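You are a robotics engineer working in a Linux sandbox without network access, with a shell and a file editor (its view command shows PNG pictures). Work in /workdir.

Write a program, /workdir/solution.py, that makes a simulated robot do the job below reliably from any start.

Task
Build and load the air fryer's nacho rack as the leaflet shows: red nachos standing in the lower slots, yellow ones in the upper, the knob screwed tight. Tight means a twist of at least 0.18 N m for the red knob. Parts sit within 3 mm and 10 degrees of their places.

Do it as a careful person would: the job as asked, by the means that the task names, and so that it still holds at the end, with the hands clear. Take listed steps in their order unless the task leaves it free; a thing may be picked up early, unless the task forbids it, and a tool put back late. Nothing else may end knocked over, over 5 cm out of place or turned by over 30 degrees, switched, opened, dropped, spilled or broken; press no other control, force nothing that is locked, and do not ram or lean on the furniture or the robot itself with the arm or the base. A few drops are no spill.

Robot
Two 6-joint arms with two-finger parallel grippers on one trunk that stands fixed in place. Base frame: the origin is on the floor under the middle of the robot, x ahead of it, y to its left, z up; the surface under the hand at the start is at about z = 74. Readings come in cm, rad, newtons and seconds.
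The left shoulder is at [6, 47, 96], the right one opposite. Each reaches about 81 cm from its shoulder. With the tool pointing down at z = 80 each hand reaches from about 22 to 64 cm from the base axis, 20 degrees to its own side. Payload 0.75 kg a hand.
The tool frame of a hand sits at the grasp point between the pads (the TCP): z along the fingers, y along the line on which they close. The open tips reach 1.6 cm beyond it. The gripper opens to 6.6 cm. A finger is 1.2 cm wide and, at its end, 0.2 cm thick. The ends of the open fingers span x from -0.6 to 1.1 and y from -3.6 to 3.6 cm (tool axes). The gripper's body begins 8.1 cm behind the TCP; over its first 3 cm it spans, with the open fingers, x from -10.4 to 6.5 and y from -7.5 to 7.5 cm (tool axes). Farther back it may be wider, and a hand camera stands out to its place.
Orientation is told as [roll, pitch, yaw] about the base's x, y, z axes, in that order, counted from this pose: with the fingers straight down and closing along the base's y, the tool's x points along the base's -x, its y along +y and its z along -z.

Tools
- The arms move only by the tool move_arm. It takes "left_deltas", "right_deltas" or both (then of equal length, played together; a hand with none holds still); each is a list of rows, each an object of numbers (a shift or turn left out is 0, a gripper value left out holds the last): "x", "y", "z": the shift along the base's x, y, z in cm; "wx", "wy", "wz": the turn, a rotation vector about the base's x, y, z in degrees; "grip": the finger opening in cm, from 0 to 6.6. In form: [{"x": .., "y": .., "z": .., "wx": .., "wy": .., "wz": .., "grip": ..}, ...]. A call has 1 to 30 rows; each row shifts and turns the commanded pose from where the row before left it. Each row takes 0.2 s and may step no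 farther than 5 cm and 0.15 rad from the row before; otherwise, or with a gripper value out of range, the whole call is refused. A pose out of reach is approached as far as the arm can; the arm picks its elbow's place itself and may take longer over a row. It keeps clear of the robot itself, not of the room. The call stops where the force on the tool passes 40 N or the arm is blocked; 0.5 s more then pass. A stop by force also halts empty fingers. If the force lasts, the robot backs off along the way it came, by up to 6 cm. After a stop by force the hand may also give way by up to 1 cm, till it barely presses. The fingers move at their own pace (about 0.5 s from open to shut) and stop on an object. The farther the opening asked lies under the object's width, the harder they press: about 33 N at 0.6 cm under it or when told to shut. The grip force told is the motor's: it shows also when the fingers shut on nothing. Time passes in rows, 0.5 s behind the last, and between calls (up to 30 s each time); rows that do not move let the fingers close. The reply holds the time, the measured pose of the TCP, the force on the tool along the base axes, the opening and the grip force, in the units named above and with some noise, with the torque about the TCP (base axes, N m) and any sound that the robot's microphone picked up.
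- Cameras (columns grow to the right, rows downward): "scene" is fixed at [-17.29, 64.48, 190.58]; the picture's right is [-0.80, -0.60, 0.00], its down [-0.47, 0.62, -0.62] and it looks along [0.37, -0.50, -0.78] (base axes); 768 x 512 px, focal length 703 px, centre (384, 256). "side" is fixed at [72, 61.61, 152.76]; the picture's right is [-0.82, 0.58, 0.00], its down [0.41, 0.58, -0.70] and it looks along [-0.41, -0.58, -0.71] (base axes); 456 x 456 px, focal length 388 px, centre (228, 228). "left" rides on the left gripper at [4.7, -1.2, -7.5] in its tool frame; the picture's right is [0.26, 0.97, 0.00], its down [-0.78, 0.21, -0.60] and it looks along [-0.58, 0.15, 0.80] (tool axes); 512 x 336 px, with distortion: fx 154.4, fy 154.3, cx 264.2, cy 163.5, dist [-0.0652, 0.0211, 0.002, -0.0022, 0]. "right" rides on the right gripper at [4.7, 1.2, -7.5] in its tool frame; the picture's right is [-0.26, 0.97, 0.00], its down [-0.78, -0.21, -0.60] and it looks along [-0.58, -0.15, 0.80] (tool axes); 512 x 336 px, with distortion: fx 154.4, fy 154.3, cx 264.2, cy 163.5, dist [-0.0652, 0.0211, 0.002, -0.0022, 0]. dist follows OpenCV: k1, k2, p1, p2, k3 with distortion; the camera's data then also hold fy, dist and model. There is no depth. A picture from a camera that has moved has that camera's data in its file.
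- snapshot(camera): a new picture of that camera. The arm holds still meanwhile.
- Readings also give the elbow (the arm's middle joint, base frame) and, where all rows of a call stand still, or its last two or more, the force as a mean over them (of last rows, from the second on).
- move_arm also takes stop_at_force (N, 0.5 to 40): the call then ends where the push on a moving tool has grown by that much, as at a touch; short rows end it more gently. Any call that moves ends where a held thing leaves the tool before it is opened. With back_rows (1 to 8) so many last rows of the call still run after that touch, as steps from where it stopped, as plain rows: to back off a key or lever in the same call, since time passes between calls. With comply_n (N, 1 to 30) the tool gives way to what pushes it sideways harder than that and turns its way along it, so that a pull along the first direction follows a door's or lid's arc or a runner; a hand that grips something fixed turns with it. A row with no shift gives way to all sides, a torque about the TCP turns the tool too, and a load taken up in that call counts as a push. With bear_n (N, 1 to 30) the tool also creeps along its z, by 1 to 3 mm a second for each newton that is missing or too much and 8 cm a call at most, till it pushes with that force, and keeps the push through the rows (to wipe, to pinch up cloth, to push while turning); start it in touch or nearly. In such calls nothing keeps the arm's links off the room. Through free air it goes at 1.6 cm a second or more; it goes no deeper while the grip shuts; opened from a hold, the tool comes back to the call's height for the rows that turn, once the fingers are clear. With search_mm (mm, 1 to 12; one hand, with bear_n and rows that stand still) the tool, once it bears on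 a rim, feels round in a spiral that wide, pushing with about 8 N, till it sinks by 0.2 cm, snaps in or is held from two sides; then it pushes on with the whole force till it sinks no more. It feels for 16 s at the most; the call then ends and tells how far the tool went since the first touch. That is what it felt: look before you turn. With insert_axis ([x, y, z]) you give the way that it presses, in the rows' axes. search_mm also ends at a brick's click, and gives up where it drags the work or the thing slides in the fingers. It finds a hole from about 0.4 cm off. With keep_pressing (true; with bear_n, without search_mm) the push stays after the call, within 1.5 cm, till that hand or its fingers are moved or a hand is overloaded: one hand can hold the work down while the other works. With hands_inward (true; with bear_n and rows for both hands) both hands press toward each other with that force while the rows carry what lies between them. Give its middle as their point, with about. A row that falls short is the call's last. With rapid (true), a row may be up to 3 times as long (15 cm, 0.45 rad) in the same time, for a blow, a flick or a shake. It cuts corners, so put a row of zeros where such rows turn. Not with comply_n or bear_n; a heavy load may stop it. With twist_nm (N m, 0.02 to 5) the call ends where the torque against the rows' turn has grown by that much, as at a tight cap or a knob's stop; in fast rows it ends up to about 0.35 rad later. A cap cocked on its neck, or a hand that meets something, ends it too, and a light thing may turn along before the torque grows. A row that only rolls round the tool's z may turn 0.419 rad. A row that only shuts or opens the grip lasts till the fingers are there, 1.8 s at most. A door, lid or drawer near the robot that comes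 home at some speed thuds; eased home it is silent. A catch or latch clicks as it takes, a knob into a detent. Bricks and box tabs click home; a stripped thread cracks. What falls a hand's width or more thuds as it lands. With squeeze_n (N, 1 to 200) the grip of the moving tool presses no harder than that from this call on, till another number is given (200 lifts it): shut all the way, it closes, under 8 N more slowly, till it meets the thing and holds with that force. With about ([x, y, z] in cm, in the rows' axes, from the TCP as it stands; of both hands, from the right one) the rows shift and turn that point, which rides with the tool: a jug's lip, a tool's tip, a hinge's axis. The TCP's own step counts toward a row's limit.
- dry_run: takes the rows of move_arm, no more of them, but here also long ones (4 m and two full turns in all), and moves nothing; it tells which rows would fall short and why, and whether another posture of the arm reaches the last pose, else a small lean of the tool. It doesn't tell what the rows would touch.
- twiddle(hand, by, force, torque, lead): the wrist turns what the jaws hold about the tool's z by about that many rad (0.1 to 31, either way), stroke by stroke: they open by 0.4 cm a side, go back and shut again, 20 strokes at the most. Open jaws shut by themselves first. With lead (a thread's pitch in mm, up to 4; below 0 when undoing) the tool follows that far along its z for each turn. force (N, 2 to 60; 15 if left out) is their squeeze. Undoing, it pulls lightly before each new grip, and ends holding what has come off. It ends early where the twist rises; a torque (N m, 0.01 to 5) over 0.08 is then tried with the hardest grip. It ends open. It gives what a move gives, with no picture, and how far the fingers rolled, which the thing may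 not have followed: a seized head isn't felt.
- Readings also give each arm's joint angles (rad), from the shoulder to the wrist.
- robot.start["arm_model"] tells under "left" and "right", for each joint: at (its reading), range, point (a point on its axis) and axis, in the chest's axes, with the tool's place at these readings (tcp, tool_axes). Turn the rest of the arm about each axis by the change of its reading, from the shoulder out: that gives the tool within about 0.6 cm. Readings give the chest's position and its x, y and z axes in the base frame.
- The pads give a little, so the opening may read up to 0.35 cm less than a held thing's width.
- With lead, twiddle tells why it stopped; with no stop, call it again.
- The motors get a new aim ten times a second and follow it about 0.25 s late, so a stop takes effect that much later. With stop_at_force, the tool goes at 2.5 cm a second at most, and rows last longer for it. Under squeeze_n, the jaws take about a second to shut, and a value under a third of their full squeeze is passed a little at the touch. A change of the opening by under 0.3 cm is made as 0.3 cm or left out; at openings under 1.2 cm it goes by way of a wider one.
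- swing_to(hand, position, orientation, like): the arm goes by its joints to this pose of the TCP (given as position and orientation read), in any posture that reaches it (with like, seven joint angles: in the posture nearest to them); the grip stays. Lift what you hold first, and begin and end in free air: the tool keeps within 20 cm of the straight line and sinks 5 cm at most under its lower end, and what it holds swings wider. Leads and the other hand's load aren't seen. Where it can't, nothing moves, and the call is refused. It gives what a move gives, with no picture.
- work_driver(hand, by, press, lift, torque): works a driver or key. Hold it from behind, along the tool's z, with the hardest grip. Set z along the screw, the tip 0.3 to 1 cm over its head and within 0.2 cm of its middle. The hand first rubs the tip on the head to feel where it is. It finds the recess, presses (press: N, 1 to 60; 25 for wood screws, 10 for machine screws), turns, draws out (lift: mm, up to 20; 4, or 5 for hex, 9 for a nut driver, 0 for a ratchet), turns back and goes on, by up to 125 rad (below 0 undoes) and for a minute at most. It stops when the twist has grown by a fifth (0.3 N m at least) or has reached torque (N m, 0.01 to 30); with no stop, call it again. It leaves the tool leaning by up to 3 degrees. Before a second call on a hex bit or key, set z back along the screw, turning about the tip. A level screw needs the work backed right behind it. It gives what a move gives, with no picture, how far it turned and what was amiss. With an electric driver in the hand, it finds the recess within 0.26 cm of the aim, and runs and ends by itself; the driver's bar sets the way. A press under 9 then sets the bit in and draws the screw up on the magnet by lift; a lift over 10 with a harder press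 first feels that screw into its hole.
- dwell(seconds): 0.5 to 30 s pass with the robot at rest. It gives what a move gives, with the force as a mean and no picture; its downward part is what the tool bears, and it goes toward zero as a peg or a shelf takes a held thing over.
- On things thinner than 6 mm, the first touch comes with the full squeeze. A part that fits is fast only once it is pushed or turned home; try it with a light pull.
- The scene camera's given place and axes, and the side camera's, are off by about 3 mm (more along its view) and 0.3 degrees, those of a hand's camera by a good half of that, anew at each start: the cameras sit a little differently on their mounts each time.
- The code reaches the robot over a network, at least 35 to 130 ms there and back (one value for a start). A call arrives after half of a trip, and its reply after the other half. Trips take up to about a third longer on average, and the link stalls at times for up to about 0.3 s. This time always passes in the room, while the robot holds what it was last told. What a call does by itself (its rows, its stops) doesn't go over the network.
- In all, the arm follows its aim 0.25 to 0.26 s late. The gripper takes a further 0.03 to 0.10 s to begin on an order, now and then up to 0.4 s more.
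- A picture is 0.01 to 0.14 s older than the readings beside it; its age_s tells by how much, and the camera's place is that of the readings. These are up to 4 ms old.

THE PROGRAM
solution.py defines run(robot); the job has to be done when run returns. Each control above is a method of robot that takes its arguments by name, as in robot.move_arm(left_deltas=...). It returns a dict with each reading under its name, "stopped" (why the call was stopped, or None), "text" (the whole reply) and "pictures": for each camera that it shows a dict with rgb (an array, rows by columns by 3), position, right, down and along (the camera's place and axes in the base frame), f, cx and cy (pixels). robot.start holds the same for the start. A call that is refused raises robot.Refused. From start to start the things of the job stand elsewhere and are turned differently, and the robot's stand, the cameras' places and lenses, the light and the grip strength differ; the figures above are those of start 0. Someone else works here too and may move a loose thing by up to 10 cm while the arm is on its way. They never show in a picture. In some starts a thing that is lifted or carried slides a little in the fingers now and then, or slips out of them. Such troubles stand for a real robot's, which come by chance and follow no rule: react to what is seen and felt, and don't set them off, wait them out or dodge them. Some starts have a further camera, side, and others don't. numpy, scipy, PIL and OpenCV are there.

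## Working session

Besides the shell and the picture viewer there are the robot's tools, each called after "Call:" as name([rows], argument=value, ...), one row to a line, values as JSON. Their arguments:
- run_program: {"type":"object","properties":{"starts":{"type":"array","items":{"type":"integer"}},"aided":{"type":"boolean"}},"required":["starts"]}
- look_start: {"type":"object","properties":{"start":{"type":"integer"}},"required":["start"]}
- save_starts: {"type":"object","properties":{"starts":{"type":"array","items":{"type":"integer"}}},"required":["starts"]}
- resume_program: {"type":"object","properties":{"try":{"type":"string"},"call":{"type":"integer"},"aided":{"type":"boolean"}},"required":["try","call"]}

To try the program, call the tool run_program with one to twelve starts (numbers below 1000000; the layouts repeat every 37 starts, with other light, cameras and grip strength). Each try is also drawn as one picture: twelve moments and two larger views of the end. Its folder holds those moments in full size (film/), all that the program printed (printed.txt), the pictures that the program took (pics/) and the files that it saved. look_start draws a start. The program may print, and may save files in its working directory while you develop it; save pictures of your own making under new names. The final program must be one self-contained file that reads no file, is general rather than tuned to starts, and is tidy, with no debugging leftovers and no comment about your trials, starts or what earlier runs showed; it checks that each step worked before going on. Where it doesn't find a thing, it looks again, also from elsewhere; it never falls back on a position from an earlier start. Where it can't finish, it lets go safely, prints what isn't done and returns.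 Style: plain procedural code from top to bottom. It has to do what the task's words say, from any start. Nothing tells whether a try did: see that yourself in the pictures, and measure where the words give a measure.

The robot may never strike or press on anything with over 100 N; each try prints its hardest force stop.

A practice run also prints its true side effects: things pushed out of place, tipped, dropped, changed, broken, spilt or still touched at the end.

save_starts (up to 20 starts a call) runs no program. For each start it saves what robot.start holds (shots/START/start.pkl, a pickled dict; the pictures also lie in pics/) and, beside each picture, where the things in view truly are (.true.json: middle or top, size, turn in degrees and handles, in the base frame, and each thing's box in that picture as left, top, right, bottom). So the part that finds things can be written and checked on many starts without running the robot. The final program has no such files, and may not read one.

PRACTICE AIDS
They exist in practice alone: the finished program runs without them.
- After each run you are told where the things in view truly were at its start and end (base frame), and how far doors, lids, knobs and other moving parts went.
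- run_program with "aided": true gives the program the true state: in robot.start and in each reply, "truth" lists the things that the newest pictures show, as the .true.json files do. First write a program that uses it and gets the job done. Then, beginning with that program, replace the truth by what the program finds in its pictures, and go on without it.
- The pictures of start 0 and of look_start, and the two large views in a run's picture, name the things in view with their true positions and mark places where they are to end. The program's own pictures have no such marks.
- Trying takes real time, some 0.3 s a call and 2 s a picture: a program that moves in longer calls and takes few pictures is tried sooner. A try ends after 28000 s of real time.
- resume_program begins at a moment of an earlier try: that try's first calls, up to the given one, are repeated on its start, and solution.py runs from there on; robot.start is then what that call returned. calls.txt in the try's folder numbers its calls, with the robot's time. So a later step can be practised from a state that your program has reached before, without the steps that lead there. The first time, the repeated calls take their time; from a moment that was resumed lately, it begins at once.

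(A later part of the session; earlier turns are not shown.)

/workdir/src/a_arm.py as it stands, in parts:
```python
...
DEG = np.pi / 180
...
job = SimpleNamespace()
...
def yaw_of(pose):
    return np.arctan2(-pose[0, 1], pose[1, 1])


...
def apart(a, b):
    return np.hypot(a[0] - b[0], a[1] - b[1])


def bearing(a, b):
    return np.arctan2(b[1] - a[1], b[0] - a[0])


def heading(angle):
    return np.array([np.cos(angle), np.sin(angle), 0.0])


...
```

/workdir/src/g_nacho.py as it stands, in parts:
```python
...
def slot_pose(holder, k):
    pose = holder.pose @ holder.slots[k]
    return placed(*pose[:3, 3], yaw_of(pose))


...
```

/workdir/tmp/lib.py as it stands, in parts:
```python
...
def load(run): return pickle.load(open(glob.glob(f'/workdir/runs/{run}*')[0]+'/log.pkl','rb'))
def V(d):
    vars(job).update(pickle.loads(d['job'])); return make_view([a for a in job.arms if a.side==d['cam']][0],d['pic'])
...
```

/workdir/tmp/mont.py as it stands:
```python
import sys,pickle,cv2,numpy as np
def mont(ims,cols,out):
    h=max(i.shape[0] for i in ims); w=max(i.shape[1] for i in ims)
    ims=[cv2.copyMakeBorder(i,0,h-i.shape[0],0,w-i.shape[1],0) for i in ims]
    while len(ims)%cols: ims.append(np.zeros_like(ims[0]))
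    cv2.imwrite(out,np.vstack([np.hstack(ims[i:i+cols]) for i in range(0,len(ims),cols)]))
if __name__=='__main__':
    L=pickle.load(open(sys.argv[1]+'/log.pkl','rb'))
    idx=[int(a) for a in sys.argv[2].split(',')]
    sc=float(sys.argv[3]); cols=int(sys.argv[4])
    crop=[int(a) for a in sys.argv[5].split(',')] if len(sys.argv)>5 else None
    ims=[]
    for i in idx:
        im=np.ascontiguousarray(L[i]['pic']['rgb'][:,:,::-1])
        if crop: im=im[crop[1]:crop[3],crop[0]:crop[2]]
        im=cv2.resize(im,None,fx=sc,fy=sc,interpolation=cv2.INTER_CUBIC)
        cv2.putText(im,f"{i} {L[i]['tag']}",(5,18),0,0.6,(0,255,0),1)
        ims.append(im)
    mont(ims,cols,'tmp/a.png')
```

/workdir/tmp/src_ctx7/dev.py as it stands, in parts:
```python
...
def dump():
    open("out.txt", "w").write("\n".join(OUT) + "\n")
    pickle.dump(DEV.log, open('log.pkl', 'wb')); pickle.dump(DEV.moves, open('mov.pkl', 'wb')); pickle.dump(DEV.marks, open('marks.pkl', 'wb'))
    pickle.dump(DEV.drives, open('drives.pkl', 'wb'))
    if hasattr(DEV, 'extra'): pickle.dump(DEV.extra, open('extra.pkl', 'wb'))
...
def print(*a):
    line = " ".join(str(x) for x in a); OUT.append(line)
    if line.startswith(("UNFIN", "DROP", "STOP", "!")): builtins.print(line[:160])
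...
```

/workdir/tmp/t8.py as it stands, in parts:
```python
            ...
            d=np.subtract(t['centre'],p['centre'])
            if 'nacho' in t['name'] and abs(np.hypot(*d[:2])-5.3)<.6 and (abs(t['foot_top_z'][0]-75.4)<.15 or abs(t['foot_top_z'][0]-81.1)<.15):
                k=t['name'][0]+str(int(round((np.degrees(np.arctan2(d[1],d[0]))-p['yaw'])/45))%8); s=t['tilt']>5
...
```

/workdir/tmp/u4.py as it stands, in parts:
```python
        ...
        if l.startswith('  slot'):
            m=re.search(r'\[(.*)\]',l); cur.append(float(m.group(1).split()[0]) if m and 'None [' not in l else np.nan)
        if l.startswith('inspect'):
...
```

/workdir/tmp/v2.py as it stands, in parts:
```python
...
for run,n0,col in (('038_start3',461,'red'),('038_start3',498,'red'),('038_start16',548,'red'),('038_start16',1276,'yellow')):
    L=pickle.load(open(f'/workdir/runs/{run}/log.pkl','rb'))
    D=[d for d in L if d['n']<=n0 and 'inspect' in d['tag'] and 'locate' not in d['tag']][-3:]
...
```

View /workdir/runs/039_start10/film.png

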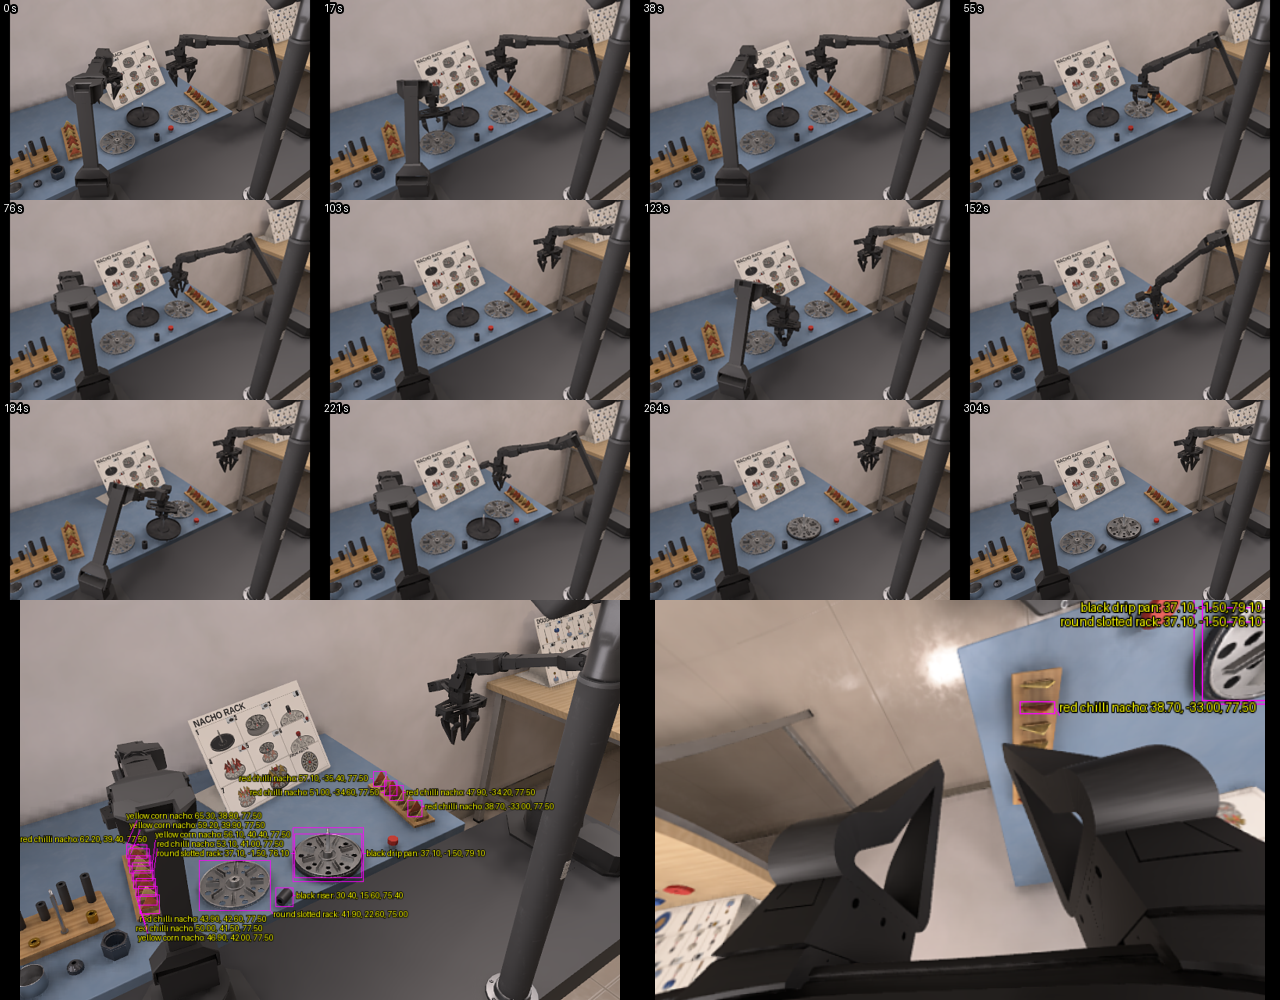

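```bash
cd /workdir
cat tmp/mv.py; grep -n -E "^nacho|^inspect" runs/039_start14/out.txt | sed -n 22,60p | cut -c1-100; python3 tmp/mv.py 039_start14 1530 1574
```

```text
import sys,pickle,glob,numpy as np
np.set_printoptions(precision=2,suppress=True,linewidth=170)
M=pickle.load(open(glob.glob(f'/workdir/runs/{sys.argv[1]}*')[0]+'/mov.pkl','rb'))
a,b=int(sys.argv[2]),int(sys.argv[3])
for n,name,kw,o in M:
    if a<=n<=b:
        h='left' if 'left_deltas' in kw or kw.get('hand')=='left' else 'right'; rows=kw.get(h+'_deltas',[])
        S=np.array([[r.get(k,0) for k in ('x','y','z','wx','wy','wz')] for r in rows]).reshape(-1,6)
        print(n,name[:5],h[0],len(rows),S.sum(0),'->',np.array(o[h+'_position']),'F',np.array(o[h+'_contact_force']),o[h+'_opening'],(o['stopped'] or '')[:400 if len(sys.argv)>4 else 40])
        if len(sys.argv)>4 and a==b: print(S); print(o['text'])
1283:nacho 1364 right yellow stand 2 -> 4 lean 0 cost 3.9
1305:nacho 1389 left yellow rack 5 -> 2 lean 4 cost 5.9
1326:nacho 1414 right yellow stand 3 -> 5 lean 0 cost 3.8
1348:nacho 1440 left yellow rack 5 -> 3 lean 4 cost 7.1
1371:nacho 1466 right yellow stand 6 -> 5 lean 0 cost 3.8
1392:nacho 1491 left yellow stand 1 -> 1 lean 0 cost 4.8
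1413:nacho 1516 left yellow stand 4 -> 0 lean 0 cost 5.6
1434:nacho 1541 left yellow stand 5 -> 6 lean 8 cost 11.1
1457:nacho 1568 left yellow stand 7 -> 7 lean 8 cost 12.2
1501:inspect 1604 3 [(-0.06, 10), (0.1, 10), (-0.03, 10), (0.14, -1), (0.02, 3), (0.05, 0), (-0.17, 
1502:nacho 1604 left yellow rack 0 -> 0 lean 0 cost 5.4
1524:nacho 1629 left yellow rack 1 -> 1 lean 0 cost 3.9
1547:nacho 1655 left yellow rack 2 -> 2 lean 0 cost 0.5
1572:nacho 1682 left yellow rack 6 -> 6 lean 8 cost 8.4
1595:nacho 1707 left yellow rack 7 -> 7 lean 8 cost 10.5
1638:inspect 1741 3 [(-0.06, 10), (-0.01, 1), (0.02, -1), None, (-0.09, 11), (0.06, 11), (-0.17, 1),
1639:nacho 1741 left yellow rack 0 -> 0 lean 0 cost 5.5
1663:nacho 1768 left yellow rack 3 -> 3 lean 0 cost 3.0
1687:nacho 1794 left yellow rack 4 -> 4 lean 0 cost 6.3
1711:nacho 1820 left yellow rack 5 -> 5 lean 4 cost 7.3
1756:inspect 1857 3 [(0.05, 0), (0.25, 2), (-0.19, 10), (-0.35, -1), (-0.19, -4), (-0.19, -10), (-0.
1757:nacho 1857 left yellow rack 1 -> 1 lean 0 cost 4.0
1781:nacho 1884 left yellow rack 2 -> 2 lean 0 cost 0.5
1805:nacho 1910 left yellow rack 3 -> 3 lean 0 cost 3.0
1829:nacho 1936 left yellow rack 4 -> 4 lean 0 cost 6.2
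1852:nacho 1961 left yellow rack 5 -> 5 lean 4 cost 7.3
1876:nacho 1988 left yellow rack 6 -> 6 lean 8 cost 8.4
1920:inspect 2023 3 [(0.11, -11), (0.07, 10), (-0.12, -11), (-0.37, -1), (-0.07, 11), (-0.01, -9), (
1921:nacho 2023 left yellow rack 0 -> 0 lean 0 cost 5.4
1946:nacho 2051 left yellow rack 1 -> 1 lean 0 cost 3.9
1969:nacho 2077 left yellow rack 2 -> 2 lean 0 cost 0.5
1992:nacho 2102 left yellow rack 3 -> 3 lean 0 cost 3.0
2015:nacho 2127 left yellow rack 4 -> 4 lean 0 cost 6.2
2038:nacho 2152 left yellow rack 5 -> 5 lean 4 cost 7.4
2061:nacho 2178 left yellow rack 6 -> 6 lean 8 cost 8.5
2083:nacho 2202 left yellow rack 7 -> 7 lean 6 cost 8.4
2128:inspect 2238 3 [(0.03, 9), (-0.08, 10), (-0.13, 10), (-0.3, 1), (-0.19, -10), (-0.1, -10), (0.0
2129:nacho 2238 left yellow rack 0 -> 0 lean 0 cost 5.4
2156:nacho 2268 left yellow rack 1 -> 1 lean 0 cost 4.0
1530 move_ l 30 [ -7.72 -29.92   9.55   0.17   3.12 124.6 ] -> [44.08  7.33 92.36] F [-16.3  19.2  -4.8] 0.14 
1531 move_ l 4 [-0.26 -0.46 -4.63  0.19  0.21  2.31] -> [43.86  6.81 88.16] F [ 3.5 -3.7  3.7] 0.14 
1533 move_ l 1 [-0.29 -0.36 -0.5  -0.93  0.4   0.27] -> [43.63  6.47 87.73] F [ 3.7 -3.6  4.5] 0.14 
1534 move_ l 1 [ 0.16  0.18 -0.51 -0.06 -0.18 -0.14] -> [43.67  6.44 87.21] F [ 2.7 -3.9  5. ] 0.14 
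1535 move_ l 1 [ 0.06  0.16 -0.51  0.26 -0.34 -0.08] -> [43.64  6.54 86.63] F [ 3.5 -3.6  4.9] 0.14 
1536 move_ l 1 [-0.01 -0.02 -0.51 -0.54  0.11  0.15] -> [43.6   6.59 85.8 ] F [ 6.8 -7.7  6.7] 0.14 
1537 move_ l 1 [ 0.04 -0.04 -0.51 -0.4  -0.3  -0.01] -> [43.66  6.51 85.26] F [ 5.2 -5.8  2.9] 0.14 
1538 move_ l 1 [ 0.01  0.09 -0.5   0.08 -0.37 -0.11] -> [43.65  6.52 85.04] F [ 3.4 -4.7  3.5] 0.14 
1539 move_ l 1 [-0.04  0.02 -0.38  0.03 -0.25 -0.05] -> [43.71  6.57 84.7 ] F [ 3.7 -4.   4.5] 0.14 
1540 move_ l 1 [0 0 0 0 0 0] -> [43.72  6.57 84.51] F [-2.2  2.1 -0.1] 3.03 
1541 move_ l 4 [ 0.35 -0.31  7.25 -2.01 -1.88  0.11] -> [43.69  6.67 89.15] F [-0.1  0.4 -7.5] 3.03 
1542 move_ l 1 [0 0 0 0 0 0] -> [43.72  6.67 89.26] F [ 5.4 -4.4 -4.3] 2.41 
1543 move_ l 30 [   9.82   30.44   -8.52    1.1    -6.3  -126.66] -> [53.75 36.71 83.67] F [ 3.1 -0.9  4.3] 2.41 
1544 move_ l 2 [-0.01  0.   -1.13  0.01 -0.    0.01] -> [53.78 36.72 82.41] F [ 2.7 -0.9  4.1] 2.41 
1546 move_ l 1 [-0.49  0.2  -0.24 -0.11  1.06 -0.28] -> [53.41 36.87 82.17] F [ 2.4 -1.5  3.4] 2.41 
1547 move_ l 1 [ 0.14  0.04 -0.54 -0.14 -1.24 -0.  ] -> [53.37 36.91 81.61] F [ 4.3 -1.5  3.6] 2.41 
1548 move_ l 1 [-0.03 -0.09 -0.53  0.36 -0.94 -0.27] -> [53.46 36.91 81.11] F [ 3.  -0.4  4.4] 2.41 
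1549 move_ l 1 [-0.11 -0.04 -0.49 -0.35 -0.48  0.75] -> [53.4  36.92 80.71] F [ 3.6 -0.2  4.7] 2.41 
1550 move_ l 1 [-0.07 -0.02 -0.5  -0.04 -0.56  0.02] -> [53.35 36.95 80.14] F [4.2 0.3 4.3] 2.41 
1551 move_ l 1 [-0.01 -0.   -0.5  -0.07 -0.03 -0.04] -> [53.36 36.92 79.71] F [ 3.3 -0.2  4.3] 2.41 
1552 move_ l 1 [-0.03 -0.   -0.5   0.05 -0.04 -0.08] -> [53.33 36.93 79.22] F [ 3.3 -0.4  5.3] 2.41 
1553 move_ l 1 [ 0.19 -0.04 -0.36  0.01 -0.22 -0.03] -> [53.26 36.94 78.62] F [-5.7  0.5  3.9] 2.41 
1554 move_ l 1 [0 0 0 0 0 0] -> [53.28 36.91 78.58] F [-3.9  1.4  3.5] 0.14 
1555 move_ l 1 [0 0 0 0 0 0] -> [53.28 36.9  78.57] F [-4.8  2.1  5.3] 0.14 
1556 move_ l 3 [ 0.66 -0.02  4.54 -0.09 -2.18 -0.02] -> [53.18 36.98 80.91] F [-0.6  0.5 -7.9] 0.14 
1557 move_ l 24 [-11.94 -37.62   5.33  -1.03   2.12  36.96] -> [42.21 -0.55 88.14] F [-8.4 12.2  0. ] 0.14 
1559 move_ l 1 [-0.55  0.1  -0.89 -0.09  1.71  0.06] -> [41.77 -0.6  87.35] F [-3.1  4.9  2.1] 0.14 
1560 move_ l 1 [ 0.2   0.05 -0.5  -0.37 -0.19  0.12] -> [41.81 -0.67 87.03] F [ 2.3 -4.2  4.9] 0.14 
1561 move_ l 1 [ 0.13  0.11 -0.5   0.14 -0.49 -0.17] -> [41.83 -0.66 86.24] F [ 4.2 -6.4  3.9] 0.14 
1562 move_ l 1 [-0.07 -0.03 -0.5  -0.06 -0.22 -0.15] -> [41.8  -0.58 85.83] F [ 3.7 -6.   4. ] 0.14 
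1563 move_ l 1 [-0.1  -0.14 -0.5  -0.25 -0.36 -0.21] -> [41.95 -0.63 85.5 ] F [ 4.2 -4.8  3.8] 0.14 
1564 move_ l 1 [-0.15 -0.01 -0.5  -0.39  0.67  0.43] -> [41.89 -0.6  84.88] F [ 5.4 -4.4  3.3] 0.14 
1565 move_ l 1 [-0.13 -0.11 -0.28  0.03  0.17  0.12] -> [41.78 -0.51 84.46] F [ 6.9 -5.8  4.3] 0.14 
1566 move_ l 1 [ 0.14 -0.22  0.33 -0.09 -0.12 -0.03] -> [41.85 -0.64 84.59] F [-13.7  20.9  -0.9] 0.14 
1567 move_ l 1 [0 0 0 0 0 0] -> [41.69 -0.76 84.62] F [-14.2  19.5  -0.4] 3.03 
1568 move_ l 4 [ 0.14  0.1   7.11 -1.96 -1.6   0.06] -> [41.63 -0.59 88.97] F [-1.5  0.5 -7.3] 3.03 
1569 move_ l 1 [0 0 0 0 0 0] -> [41.67 -0.65 89.18] F [-1.8  1.9 -6.9] 2.45 
1570 move_ l 23 [ 17.59  37.28  -9.89   2.69   0.44 -37.07] -> [59.27 36.28 82.4 ] F [ 4.5 -1.1  4.9] 2.45 
1572 move_ l 1 [-0.07 -0.08 -0.52  1.37 -0.53 -0.05] -> [59.21 36.35 81.78] F [ 5.6 -0.2  4.2] 2.45 
1573 move_ l 1 [ 0.01 -0.11 -0.48 -0.48 -0.39  0.25] -> [59.27 36.26 81.4 ] F [4.8 0.4 4.3] 2.45 
1574 move_ l 1 [-0.    0.29 -0.5  -0.06 -0.05  0.16] -> [59.22 36.29 81.01] F [ 3.5 -0.8  4.9] 2.45 
```

```bash
cd /workdir; cat > tmp/v4.py <<'E'
from lib import *
import re
run=sys.argv[1]; a,b=int(sys.argv[2]),int(sys.argv[3])
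L=pickle.load(open(f'/workdir/runs/{run}/log.pkl','rb')); M={m[0]:m for m in pickle.load(open(f'/workdir/runs/{run}/mov.pkl','rb'))}
moves={int(l.split()[1]):l.strip() for l in open(f'/workdir/runs/{run}/out.txt') if l.startswith('nacho')}
state={}; last={}
for d in L:
    if not a<=d['n']<=b: continue
    T=d['truth']; T=T['things'] if isinstance(T,dict) else T
    pan=[t for t in T if 'pan' in t['name']]
    v=V(d); tier=job.tier; ch=[]
    if pan:
      for t in T:
        e=np.subtract(t['centre'],pan[0]['centre'])
        if 'nacho' in t['name'] and abs(np.hypot(*e[:2])-5.3)<.6 and (abs(t['foot_top_z'][0]-75.4)<.15 or abs(t['foot_top_z'][0]-81.1)<.15):
            k=t['name'][0]+str(int(round((np.arctan2(e[1],e[0])-yaw_of(tier.pose))/DEG/45))%8); s=t['tilt']>5
            if state.get(k,False)!=s: ch.append(('+' if s else '-')+k)
            state[k]=s
    mv=moves[max(n for n in moves if n<=d['n'])]
    print(d['n'],d['tag'].split('<')[1][:5],mv[10:45],pan and (pan[0]['centre'][:2],pan[0]['yaw']),''.join(ch))
E
cd tmp; python3 v4.py 039_start14 1340 1860 | cut -c1-130
```

```text
1340 take_  right yellow stand 0 -> 5 lean 0 c ([39.2, 3.8], -58.0) 
1353 set_n  right yellow stand 0 -> 5 lean 0 c ([39.2, 3.8], -58.0) 
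1367 take_  right yellow stand 2 -> 4 lean 0 c ([39.2, 3.8], -58.0) 
1381 set_n  right yellow stand 2 -> 4 lean 0 c ([39.2, 3.8], -58.0) 
1393 take_  left yellow rack 5 -> 2 lean 4 cos ([39.2, 3.8], -58.0) 
1404 set_n  left yellow rack 5 -> 2 lean 4 cos ([39.2, 3.8], -58.0) 
1418 take_  right yellow stand 3 -> 5 lean 0 c ([39.2, 3.8], -58.0) 
1430 set_n  right yellow stand 3 -> 5 lean 0 c ([39.2, 3.8], -58.0) 
1443 take_  left yellow rack 5 -> 3 lean 4 cos ([39.2, 3.8], -58.0) 
1455 set_n  left yellow rack 5 -> 3 lean 4 cos ([39.2, 3.8], -58.0) 
1470 take_  right yellow stand 6 -> 5 lean 0 c ([39.2, 3.8], -58.0) 
1481 set_n  right yellow stand 6 -> 5 lean 0 c ([39.2, 3.8], -58.0) 
1495 take_  left yellow stand 1 -> 1 lean 0 co ([39.2, 3.8], -58.0) 
1507 set_n  left yellow stand 1 -> 1 lean 0 co ([39.2, 3.8], -58.0) 
1519 take_  left yellow stand 4 -> 0 lean 0 co ([39.2, 3.8], -58.0) 
1532 set_n  left yellow stand 4 -> 0 lean 0 co ([39.2, 3.8], -58.0) 
1545 take_  left yellow stand 5 -> 6 lean 8 co ([39.2, 3.8], -58.0) 
1558 set_n  left yellow stand 5 -> 6 lean 8 co ([39.2, 3.8], -58.0) 
1571 take_  left yellow stand 7 -> 7 lean 8 co ([39.2, 3.8], -58.0) +y1+y0+y6
1586 set_n  left yellow stand 7 -> 7 lean 8 co ([39.2, 3.8], -58.0) 
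1598 inspe  left yellow stand 7 -> 7 lean 8 co ([39.2, 3.8], -58.0) 
1600 fill_  left yellow stand 7 -> 7 lean 8 co ([39.2, 3.8], -58.0) 
1602 fill_  left yellow stand 7 -> 7 lean 8 co ([39.2, 3.8], -58.0) 
1604 fill_  left yellow rack 0 -> 0 lean 0 cos ([39.2, 3.8], -58.0) 
1607 take_  left yellow rack 0 -> 0 lean 0 cos ([39.2, 3.8], -58.0) 
1619 set_n  left yellow rack 0 -> 0 lean 0 cos ([39.2, 3.8], -58.0) 
1632 take_  left yellow rack 1 -> 1 lean 0 cos ([39.2, 3.8], -58.0) -y0
1645 set_n  left yellow rack 1 -> 1 lean 0 cos ([39.2, 3.9], -58.0) +r0+y0-y6
1657 take_  left yellow rack 2 -> 2 lean 0 cos ([39.2, 3.9], -58.0) -y1
1672 set_n  left yellow rack 2 -> 2 lean 0 cos ([39.2, 3.9], -58.0) 
1684 take_  left yellow rack 6 -> 6 lean 8 cos ([39.2, 3.9], -58.0) 
1697 set_n  left yellow rack 6 -> 6 lean 8 cos ([39.2, 3.9], -58.0) 
1709 take_  left yellow rack 7 -> 7 lean 8 cos ([39.2, 3.9], -58.0) 
1722 set_n  left yellow rack 7 -> 7 lean 8 cos ([39.2, 3.9], -58.0) 
1735 inspe  left yellow rack 7 -> 7 lean 8 cos ([39.2, 3.9], -58.0) 
1737 fill_  left yellow rack 7 -> 7 lean 8 cos ([39.2, 3.9], -58.0) 
1739 fill_  left yellow rack 7 -> 7 lean 8 cos ([39.2, 3.9], -58.0) 
1741 fill_  left yellow rack 0 -> 0 lean 0 cos ([39.2, 3.9], -58.0) 
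1744 take_  left yellow rack 0 -> 0 lean 0 cos ([39.2, 3.9], -58.0) 
1756 set_n  left yellow rack 0 -> 0 lean 0 cos ([39.2, 3.9], -58.0) +y1
1770 take_  left yellow rack 3 -> 3 lean 0 cos ([39.2, 3.9], -58.0) -y1
1783 set_n  left yellow rack 3 -> 3 lean 0 cos ([39.2, 3.9], -58.0) 
1796 take_  left yellow rack 4 -> 4 lean 0 cos ([39.2, 3.9], -58.0) 
1810 set_n  left yellow rack 4 -> 4 lean 0 cos ([39.1, 3.9], -58.0) +r5+r1+r4+y1-y0
1823 take_  left yellow rack 5 -> 5 lean 4 cos ([39.1, 3.9], -58.0) 
1837 set_n  left yellow rack 5 -> 5 lean 4 cos ([39.1, 3.9], -58.0) 
1851 inspe  left yellow rack 5 -> 5 lean 4 cos ([39.1, 3.9], -58.0) -y1+y6
1853 fill_  left yellow rack 5 -> 5 lean 4 cos ([39.1, 3.9], -58.0) 
1855 fill_  left yellow rack 5 -> 5 lean 4 cos ([39.1, 3.9], -58.0) 
1857 fill_  left yellow rack 1 -> 1 lean 0 cos ([39.1, 3.9], -58.0) 
1860 take_  left yellow rack 1 -> 1 lean 0 cos ([39.1, 3.9], -58.0) 
```

```bash
cd /workdir; cat > tmp/v5.py <<'E'
from lib import *
import re,ast
rows=[]
for dn in sorted(glob.glob(f'/workdir/runs/{sys.argv[1]}*')):
    L=pickle.load(open(dn+'/log.pkl','rb')); M={m[0]:m for m in pickle.load(open(dn+'/mov.pkl','rb'))}
    pend={}; cur=None
    for l in open(dn+'/out.txt'):
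        w=l.split()
        if l.startswith('nacho'): cur=dict(n=int(w[1]),side=w[2],col=w[3],src=w[4],i=int(w[5]),j=int(w[7]),lean=int(w[9]),fits=[],low=[]); 
        elif cur and l.startswith('  lower'): cur['low'].append(int(w[1]))
        elif cur and l.startswith('  nacho'): cur['fits'].append(np.array(re.search(r'\[(.*)\]',l).group(1).split(),float))
        elif cur and l.startswith('  took'): cur['took']=np.array(re.search(r'\[(.*)\]',l).group(1).split(),float); cur['nt']=cur['low'][-1]
        elif cur and l.startswith('  set'):
            cur['err']=np.array(re.search(r'\[(.*)\]',l).group(1).split(),float); cur['ns']=cur['low'][-1]
            if cur['src']=='rack': cur['from']=pend.pop(cur['i'],None)
            pend[cur['j']]=cur
        elif l.startswith('inspect'):
            st=ast.literal_eval(l[l.index('['):l.index(']')+1])
            for j,c in pend.items():
                if st[j] is None: continue
                d=[d for d in L if d['n']<c['ns']][-1]; vars(job).update(pickle.loads(d['job'])); arm=[a for a in job.arms if a.side==c['side']][0]
                s=slot_pose(job.tier,j); u=s[:3,0]; rad=heading(bearing(arm.shoulder,s[:3,3]))
                P=lambda n: np.array(M[n][3][c['side']+'_position'])
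                jump=(P(c['ns']+1)-P(c['ns']))@u
                rows.append((st[j][0],c['err'][:3]@u/10,u@rad,c['lean'],c['src']=='rack',c['src']=='rack' and c['i']==j,jump,c['err'][2]/10,c['fits'][0][0],c['fits'][-1][0],apart(arm.shoulder,s[:3,3]),np.sign(u@d['pic']['along']),int(dn.split('start')[1])))
            pend={}; cur=None
R=np.array(rows,float); pickle.dump(R,open('v5.pkl','wb'))
for name,m in (('all',R[:,0]<9),('stand',R[:,4]==0),('transfer',(R[:,4]==1)&(R[:,5]==0)),('reset',R[:,5]==1)):
  for nm,mm in (('radial',abs(R[:,2])>.8),('diag',(abs(R[:,2])<=.8)&(abs(R[:,2])>.45)),('tang',abs(R[:,2])<=.45)):
    r=R[m&mm]
    if len(r)<2: continue
    away=np.sign(r[:,2]); cam=r[:,11]
    print(name,nm,len(r),'mean',r[:,0].mean().round(2),'away',(r[:,0]*away).mean().round(2),'cam',(r[:,0]*cam).mean().round(2),'sd',r[:,0].std().round(3),'hand sd',r[:,1].std().round(3),'resid',(r[:,0]-r[:,1]).std().round(3),'jump',r[:,6].std().round(3),'>.19',(abs(r[:,0])>.19).mean().round(2))
X=np.c_[R[:,1],R[:,6],R[:,2],R[:,11],R[:,11]*R[:,3]/10,R[:,11]*R[:,7],np.ones(len(R))]; c=np.linalg.lstsq(X,R[:,0],rcond=None)[0]; print(c,(R[:,0]-X@c).std(),R[:,0].std())
print(R[abs(R[:,0])>.25])
E
cd tmp; python3 v5.py 039
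```

```text
all radial 68 mean -0.03 away -0.01 cam -0.01 sd 0.135 hand sd 0.048 resid 0.13 jump 0.07 >.19 0.18
all diag 64 mean -0.04 away 0.02 cam 0.02 sd 0.141 hand sd 0.061 resid 0.123 jump 0.072 >.19 0.2
all tang 35 mean -0.03 away -0.01 cam -0.02 sd 0.124 hand sd 0.048 resid 0.119 jump 0.055 >.19 0.11
stand radial 33 mean -0.07 away -0.02 cam -0.02 sd 0.129 hand sd 0.052 resid 0.13 jump 0.09 >.19 0.21
stand diag 17 mean -0.1 away -0.05 cam -0.05 sd 0.135 hand sd 0.065 resid 0.093 jump 0.09 >.19 0.29
stand tang 17 mean -0.02 away -0.05 cam -0.06 sd 0.14 hand sd 0.042 resid 0.142 jump 0.064 >.19 0.18
transfer radial 6 mean 0.08 away -0.08 cam -0.08 sd 0.136 hand sd 0.05 resid 0.108 jump 0.052 >.19 0.33
transfer diag 7 mean -0.05 away 0.05 cam 0.05 sd 0.129 hand sd 0.045 resid 0.107 jump 0.06 >.19 0.14
reset radial 29 mean -0.01 away 0.03 cam 0.03 sd 0.123 hand sd 0.041 resid 0.116 jump 0.039 >.19 0.1
reset diag 40 mean -0.02 away 0.04 cam 0.04 sd 0.14 hand sd 0.058 resid 0.132 jump 0.065 >.19 0.18
reset tang 18 mean -0.03 away 0.02 cam 0.01 sd 0.108 hand sd 0.052 resid 0.092 jump 0.046 >.19 0.06
[ 1.07  0.28  0.01 -0.03  0.03 -0.11 -0.05] 0.12219667330319231 0.13542861072150802
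[[ 0.31  0.06 -0.99  0.    1.    0.    0.01  0.02 -0.05  0.12 49.67 -1.   13.  ]
 [-0.32  0.13 -0.92  4.    0.    0.   -0.27 -0.08  0.37  0.02 58.04 -1.   13.  ]
 [ 0.26  0.13  0.81 10.    0.    0.    0.1  -0.03  0.17  0.26 59.16  1.   13.  ]
 [-0.29 -0.07 -0.69  0.    1.    0.   -0.07  0.   -0.03  0.01 51.34 -1.   14.  ]
 [-0.3  -0.09  0.71  6.    0.    0.    0.01  0.08  0.04  0.06 58.79  1.   14.  ]
 [-0.35  0.03  0.82  8.    0.    0.   -0.    0.01  0.01 -0.35 58.56  1.   14.  ]
 [-0.35  0.08 -0.73  0.    1.    1.   -0.07 -0.04 -0.26 -0.14 50.23 -1.   14.  ]
 [-0.37 -0.01 -0.74  0.    1.    1.   -0.04 -0.02 -0.17 -0.06 50.09 -1.   14.  ]
 [-0.3   0.1  -0.74  0.    1.    1.    0.02 -0.01 -0.16 -0.06 50.04 -1.   14.  ]
 [-0.33 -0.01  0.82  6.    1.    1.   -0.01  0.04  0.12 -0.33 58.27  1.   14.  ]
 [-0.29 -0.05  0.66  6.    0.    0.   -0.01 -0.18 -0.06 -0.09 58.9   1.   16.  ]
 [-0.29 -0.    0.08  0.    0.    0.    0.01  0.49  0.01  0.14 55.5   1.    3.  ]
 [-0.28 -0.05  0.65 10.    0.    0.    0.09 -0.09 -0.12  0.01 59.01  1.    3.  ]]
```

```bash
cd /workdir/tmp; python3 - <<'E'
s=open('v5.py').read()
s=s.replace("rows.append((st[j][0]","d0=[d for d in L if d['n']<c['nt']][-1]; vars(job).update(pickle.loads(d0['job'])); a0=[a for a in job.arms if a.side==c['side']][0]; H=job.tier if c['src']=='rack' else a0.stand; u0=slot_pose(H,c['i'])[:3,0]; s1=np.sign(u0@d0['pic']['along']); known=H.along[c['i']]; squeeze_jump=(P(c['nt']+2)-P(c['nt']))@u0\n                rows.append((st[j][0]")
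s=s.replace("int(dn.split('start')[1])))","int(dn.split('start')[1]),s1,np.nan if known is None else known,squeeze_jump,c['took'][:3]@u0/10,c['fits'][-1][2],c['fits'][-1][4]))")
s=s[:s.index('for name,m in')]
open('v5.py','w').write(s)
E
python3 v5.py 039; cat > v6.py <<'E'
import pickle,numpy as np
np.set_printoptions(precision=2,suppress=True,linewidth=170)
R=pickle.load(open('v5.pkl','rb')); y=(R[:,0]-R[:,1])*R[:,11]; s1=R[:,13]
F=dict(inhand=s1*R[:,9],takefit=s1*R[:,8],known=s1*np.nan_to_num(R[:,14]),sq=s1*R[:,15],took=s1*R[:,16],jump=R[:,6]*R[:,11],cam=R[:,11],one=np.ones(len(R)),lean=R[:,3]/10,z=R[:,7],pitch=s1*R[:,18])
for name,m in (('stand',R[:,4]==0),('reset',R[:,5]==1),('all',y<9)):
    print(name,m.sum(),y[m].std().round(3),{k:(round(float(np.corrcoef(y[m],v[m])[0,1]),2),round(float(v[m].std()),2),round(float(v[m].mean()),2)) for k,v in F.items() if v[m].std()>0})
    for ks in (['inhand','one'],['inhand','takefit','known','one'],list(F)):
        X=np.array([F[k][m] for k in ks]).T; c=np.linalg.lstsq(X,y[m],rcond=None)[0]; print('  ',dict(zip(ks,c.round(2).tolist())),(y[m]-X@c).std().round(3))
for s in np.unique(R[:,12]):
    m=R[:,12]==s; print(s,m.sum(),y[m].mean().round(2),y[m].std().round(3),F['inhand'][m].mean().round(2),F['inhand'][m].std().round(2),np.corrcoef(y[m],F['inhand'][m])[0,1].round(2))
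E
python3 v6.py
```

```text
stand 67 0.143 {'inhand': (0.11, 0.14, 0.1), 'takefit': (0.27, 0.08, -0.03), 'sq': (0.11, 0.08, 0.0), 'took': (0.1, 0.11, 0.0), 'jump': (0.19, 0.08, -0.01), 'cam': (-0.58, 0.96, -0.28), 'lean': (-0.27, 0.44, 0.3), 'z': (-0.12, 0.11, -0.03), 'pitch': (0.13, 0.1, 0.02)}
   {'inhand': 0.11, 'one': -0.04} 0.142
   {'inhand': 0.11, 'takefit': 0.47, 'known': 0.0, 'one': -0.03} 0.137
   {'inhand': -0.05, 'takefit': 0.35, 'known': -0.0, 'sq': 0.03, 'took': 0.06, 'jump': 0.2, 'cam': -0.09, 'one': -0.05, 'lean': 0.01, 'z': -0.09, 'pitch': 0.27} 0.104
reset 87 0.121 {'inhand': (0.31, 0.12, 0.04), 'takefit': (0.19, 0.16, 0.0), 'known': (0.07, 0.18, 0.01), 'sq': (0.06, 0.1, -0.01), 'took': (0.03, 0.11, -0.01), 'jump': (0.05, 0.05, -0.0), 'cam': (-0.25, 1.0, 0.01), 'lean': (-0.11, 0.44, 0.35), 'z': (-0.12, 0.07, 0.01), 'pitch': (0.15, 0.11, 0.03)}
   {'inhand': 0.32, 'one': 0.01} 0.115
   {'inhand': 0.32, 'takefit': 0.16, 'known': -0.0, 'one': 0.01} 0.112
   {'inhand': 0.31, 'takefit': 0.08, 'known': 0.0, 'sq': 0.21, 'took': -0.12, 'jump': 0.18, 'cam': -0.04, 'one': -0.0, 'lean': 0.03, 'z': -0.28, 'pitch': 0.18} 0.105
all 167 0.132 {'inhand': (0.16, 0.13, 0.06), 'takefit': (0.21, 0.13, -0.01), 'known': (0.05, 0.13, 0.01), 'sq': (0.09, 0.09, -0.0), 'took': (0.06, 0.11, -0.01), 'jump': (0.16, 0.07, -0.01), 'cam': (-0.33, 0.98, -0.19), 'lean': (-0.15, 0.43, 0.31), 'z': (-0.09, 0.09, -0.01), 'pitch': (0.15, 0.1, 0.02)}
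   {'inhand': 0.16, 'one': -0.01} 0.131
   {'inhand': 0.15, 'takefit': 0.3, 'known': -0.11, 'one': -0.01} 0.127
   {'inhand': 0.11, 'takefit': 0.23, 'known': -0.12, 'sq': 0.17, 'took': -0.08, 'jump': 0.28, 'cam': -0.05, 'one': -0.03, 'lean': 0.02, 'z': -0.12, 'pitch': 0.26} 0.115
0.0 17 0.01 0.084 0.11 0.07 0.24
3.0 26 -0.03 0.118 0.08 0.16 0.23
13.0 35 0.01 0.124 0.05 0.11 0.38
14.0 58 0.01 0.163 0.04 0.13 0.08
16.0 31 -0.01 0.098 0.07 0.14 0.13
```

```bash
cd /workdir
cat > tmp/t9.py <<'E'
import sys,pickle,glob,numpy as np
np.set_printoptions(precision=2,suppress=True,linewidth=170)
step=int(sys.argv[2]) if len(sys.argv)>2 else 0
for dname in sorted(glob.glob(f'/workdir/runs/{sys.argv[1]}*')):
    L=pickle.load(open(dname+'/log.pkl','rb')); K=pickle.load(open(dname+'/marks.pkl','rb')); marks=sorted((v[0],k) for k,v in K.items() if len(k)==1)
    S=[]
    for e in L:
        T=e['truth']; T=T['things'] if isinstance(T,dict) else T
        pan=[t for t in T or [] if 'pan' in t['name']]
        if not pan: continue
        p=pan[0]; R=[t for t in T if 'rack' in t['name'] and abs(t['foot_top_z'][0]-75.1)<.15]
        if not R: continue
        r=np.full(8,np.nan)
        for t in T:
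            d=np.subtract(t['centre'],R[0]['centre'])
            if 'red' in t['name'] and abs(np.hypot(*d[:2])-5.3)<.7 and abs(t['foot_top_z'][0]-75.4)<.15:
                r[int(round((np.degrees(np.arctan2(d[1],d[0]))-p['yaw'])/45))%8]=np.hypot(*d[:2])-5.3
        if np.isfinite(r).all(): S.append((e['n'],r,e['tag'],p))
    print(dname[-8:],end=' ')
    if not S: print(); continue
    for n,k in marks:
        if k in '4567':
            s=min(S,key=lambda s:abs(s[0]-n)); print(f'|{k}| {s[1].mean():.2f}',end=' ')
    print('last',S[-1][1],'pan',S[-1][3]['centre'][:2])
    if step:
        last=None
        for n,r,tag,p in S:
            if last is None or abs(r-last).max()>.12 or abs(r.mean()-last.mean())>.03: print('   ',n,tag[:32].ljust(32),r,round(r.mean(),2),p['centre'][:2],p['yaw'],p['tilt']); last=r
E
python3 tmp/t9.py 036; python3 tmp/t9.py 038; python3 tmp/t9.py 039;  python3 tmp/t9.py 039_start14 1 | tail -32;  python3 tmp/t9.py 039_start16 1 | tail -22
```

```text
6_start0 
_start10 |4| -0.09 |5| -0.09 |6| -0.09 |7| -0.09 last [-0.11 -0.18  0.02 -0.21  0.   -0.16  0.02 -0.08] pan [37.1, -1.1]
_start11 |4| 0.02 |5| 0.01 |6| -0.14 |7| -0.14 last [-0.28 -0.2  -0.07 -0.2  -0.28  0.    0.   -0.1 ] pan [34.4, -3.0]
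_start12 |4| 0.02 |5| -0.01 |6| -0.02 |7| -0.02 last [ 0.01  0.01  0.04  0.01 -0.13  0.11 -0.2   0.  ] pan [37.0, -3.6]
_start16 
6_start2 |4| 0.01 |5| -0.01 |6| -0.02 |7| -0.04 last [ 0.01  0.11 -0.08 -0.15  0.02 -0.2  -0.17  0.11] pan [36.1, -4.1]
6_start3 
6_start4 |4| 0.02 |5| -0.02 |6| -0.05 |7| -0.05 last [-0.    0.06 -0.    0.03 -0.12 -0.14 -0.12 -0.11] pan [27.2, 4.1]
6_start5 
6_start7 |4| -0.03 |5| -0.03 |6| -0.05 |7| -0.05 last [-0.07 -0.2   0.    0.    0.15  0.   -0.07 -0.2 ] pan [36.3, -2.0]
6_start8 |4| -0.00 |5| -0.00 |6| -0.01 |7| -0.03 last [ 0.   -0.07  0.01 -0.13 -0.19  0.01  0.1   0.01] pan [35.7, -2.5]
6_start9 |4| 0.02 |5| 0.02 |6| -0.00 |7| -0.00 last [ 0.05  0.11  0.19 -0.06 -0.17  0.02  0.05 -0.2 ] pan [37.2, 2.7]
8_start0 |4| -0.02 |5| -0.02 |6| -0.04 |7| -0.04 last [ 0.14 -0.08  0.03  0.1  -0.19 -0.08 -0.04 -0.18] pan [34.1, -1.7]
_start10 
_start16 |4| -0.04 |5| -0.07 |6| -0.11 last [-0.31  0.11 -0.22 -0.3  -0.1   0.16 -0.28 -0.35] pan [43.7, 6.0]
8_start3 last [-0.14  0.    0.16 -0.25  0.02 -0.08  0.02 -0.08] pan [37.6, -1.3]
8_start5 |4| -0.02 |5| -0.02 |6| -0.05 |7| -0.05 last [-0.02 -0.11  0.07 -0.18 -0.02 -0.08 -0.08 -0.01] pan [34.2, 2.1]
8_start9 |4| 0.01 |5| 0.01 |6| -0.02 |7| -0.03 last [-0.21  0.    0.    0.01 -0.21  0.21  0.07 -0.1 ] pan [36.9, 0.8]
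9_start0 |4| -0.04 |5| -0.04 |6| -0.04 |7| -0.04 last [-0.08 -0.04  0.03 -0.08 -0.18 -0.02 -0.14  0.17] pan [34.8, -2.8]
_start10 
_start13 |4| 0.02 |5| -0.00 |6| 0.00 |7| -0.01 last [ 0.   -0.06 -0.04  0.09  0.08 -0.22  0.08 -0.  ] pan [41.9, 5.5]
_start14 |4| -0.02 |5| -0.05 |6| -0.08 |7| -0.11 last [ 0.07  0.06  0.05 -0.08 -0.29 -0.3  -0.38 -0.02] pan [38.9, 4.1]
_start16 |4| -0.01 |5| -0.02 |6| -0.08 |7| -0.21 last [-0.24 -0.13 -0.11 -0.23 -0.17 -0.02 -0.36 -0.4 ] pan [43.2, 5.9]
9_start3 |4| -0.05 |5| -0.03 |6| -0.06 |7| -0.04 last [-0.19 -0.06  0.11 -0.13  0.01  0.22 -0.1  -0.13] pan [36.9, -0.3]
_start14 |4| -0.02 |5| -0.05 |6| -0.08 |7| -0.11 last [ 0.07  0.06  0.05 -0.08 -0.29 -0.3  -0.38 -0.02] pan [38.9, 4.1]
    680 locate<centre_tier<fill_tier     [-0.2  -0.29 -0.28 -0.3   0.22 -0.09  0.02 -0.18] -0.14 [40.9, 4.1] -46.0 0
    740 look_at_slot<take_nacho<move_nac [-0.14 -0.2   0.15 -0.29  0.15 -0.2  -0.21 -0.2 ] -0.12 [40.9, 4.1] -46.0 0
    766 look_at_slot<take_nacho<move_nac [-0.24 -0.38  0.09  0.02  0.23 -0.09 -0.18 -0.19] -0.09 [40.9, 4.1] -46.0 0
    793 look_at_slot<take_nacho<move_nac [-0.16 -0.37  0.03  0.02 -0.05 -0.19 -0.16 -0.18] -0.13 [40.9, 4.1] -46.0 0
    850 look_at_slot<take_nacho<move_nac [ 0.15 -0.4   0.   -0.1  -0.14 -0.1  -0.06  0.1 ] -0.07 [40.9, 4.1] -46.0 0
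    877 locate<centre_tier<fill_tier     [ 0.07 -0.2   0.07 -0.1  -0.14 -0.1  -0.06  0.1 ] -0.04 [40.9, 4.1] -46.0 0
    952 locate<centre_tier<fill_tier     [ 0.08  0.1   0.   -0.08 -0.13 -0.09 -0.13  0.1 ] -0.02 [40.9, 4.1] -46.0 0
    1240 look_closely<regrip_knob<turn_kn [ 0.    0.06  0.06 -0.04 -0.08 -0.12 -0.2  -0.02] -0.04 [39.8, 3.7] -53.0 0
    1297 look_closely<regrip_knob<turn_kn [ 0.11  0.19  0.11 -0.08 -0.2  -0.3  -0.25 -0.  ] -0.05 [39.6, 3.8] -55.0 0
    1571 look_at_slot<take_nacho<move_nac [ 0.09  0.16  0.03 -0.13 -0.28 -0.35 -0.28  0.04] -0.09 [39.2, 3.8] -58.0 0
    1645 look_at_slot<set_nacho<move_nach [ 0.09  0.04  0.03 -0.06 -0.28 -0.35 -0.28  0.04] -0.1 [39.2, 3.9] -58.0 0
    1810 look_at_slot<set_nacho<move_nach [ 0.09  0.16 -0.03 -0.1  -0.41 -0.35 -0.29  0.02] -0.12 [39.1, 3.9] -58.0 0
    2040 look_at_slot<set_nacho<move_nach [ 0.09  0.04  0.03 -0.   -0.33 -0.35 -0.34  0.02] -0.11 [39.1, 4.0] -58.0 0
_start16 |4| -0.01 |5| -0.02 |6| -0.08 |7| -0.21 last [-0.24 -0.13 -0.11 -0.23 -0.17 -0.02 -0.36 -0.4 ] pan [43.2, 5.9]
    675 locate<centre_tier<fill_tier     [-0.07 -0.08 -0.26 -0.18 -0.04  0.12 -0.05 -0.1 ] -0.08 [44.7, 6.8] -128.0 0
    732 look_at_slot<take_nacho<move_nac [-0.1  -0.16 -0.02 -0.22 -0.02  0.03 -0.04 -0.07] -0.07 [44.7, 6.8] -128.0 0
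    761 locate<centre_tier<fill_tier     [-0.05 -0.08 -0.05  0.11 -0.11  0.02 -0.05  0.  ] -0.03 [44.7, 6.8] -128.0 0
    817 look_at_slot<take_nacho<move_nac [-0.07 -0.08  0.17  0.23 -0.13  0.02 -0.13 -0.1 ] -0.01 [44.7, 6.8] -128.0 0
    841 look_at_slot<take_nacho<move_nac [ 0.   -0.09  0.16 -0.09 -0.13  0.02 -0.05 -0.1 ] -0.04 [44.7, 6.8] -128.0 0
    868 locate<centre_tier<fill_tier     [ 0.   -0.1   0.08  0.   -0.06  0.   -0.06  0.11] -0.0 [44.7, 6.8] -128.0 0
    1051 locate<slide_pan<bring_pan       [-0.05 -0.08  0.09  0.02 -0.13  0.02 -0.19  0.02] -0.04 [44.8, 6.1] -140.0 0
    1109 locate<turn_tier<centre_tier     [ 0.01 -0.09  0.08  0.   -0.13  0.   -0.07  0.  ] -0.02 [44.5, 6.0] -138.0 0
    1236 look_closely<regrip_knob<turn_kn [-0.13 -0.1   0.08  0.   -0.07  0.   -0.13 -0.1 ] -0.06 [44.5, 5.9] -138.0 0
    1311 look_closely<regrip_knob<turn_kn [-0.04 -0.08  0.04 -0.07 -0.18 -0.05 -0.24 -0.18] -0.1 [43.7, 5.8] -142.0 0
    1347 locate<screw_knob<real_run       [-0.19 -0.1   0.11  0.06 -0.05  0.02 -0.22 -0.26] -0.08 [43.3, 5.8] -147.0 0
    1415 look_at_slot<set_nacho<move_nach [-0.1  -0.08  0.03 -0.11 -0.17 -0.04 -0.22 -0.18] -0.11 [43.3, 5.9] -148.0 0
    1465 look_at_slot<set_nacho<move_nach [-0.19 -0.08 -0.17 -0.33 -0.25 -0.04 -0.22 -0.3 ] -0.2 [43.2, 5.9] -147.0 0
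    1714 look_at_slot<set_nacho<move_nach [-0.24 -0.13 -0.11 -0.23 -0.17 -0.04 -0.36 -0.4 ] -0.21 [43.2, 5.9] -147.0 0
```

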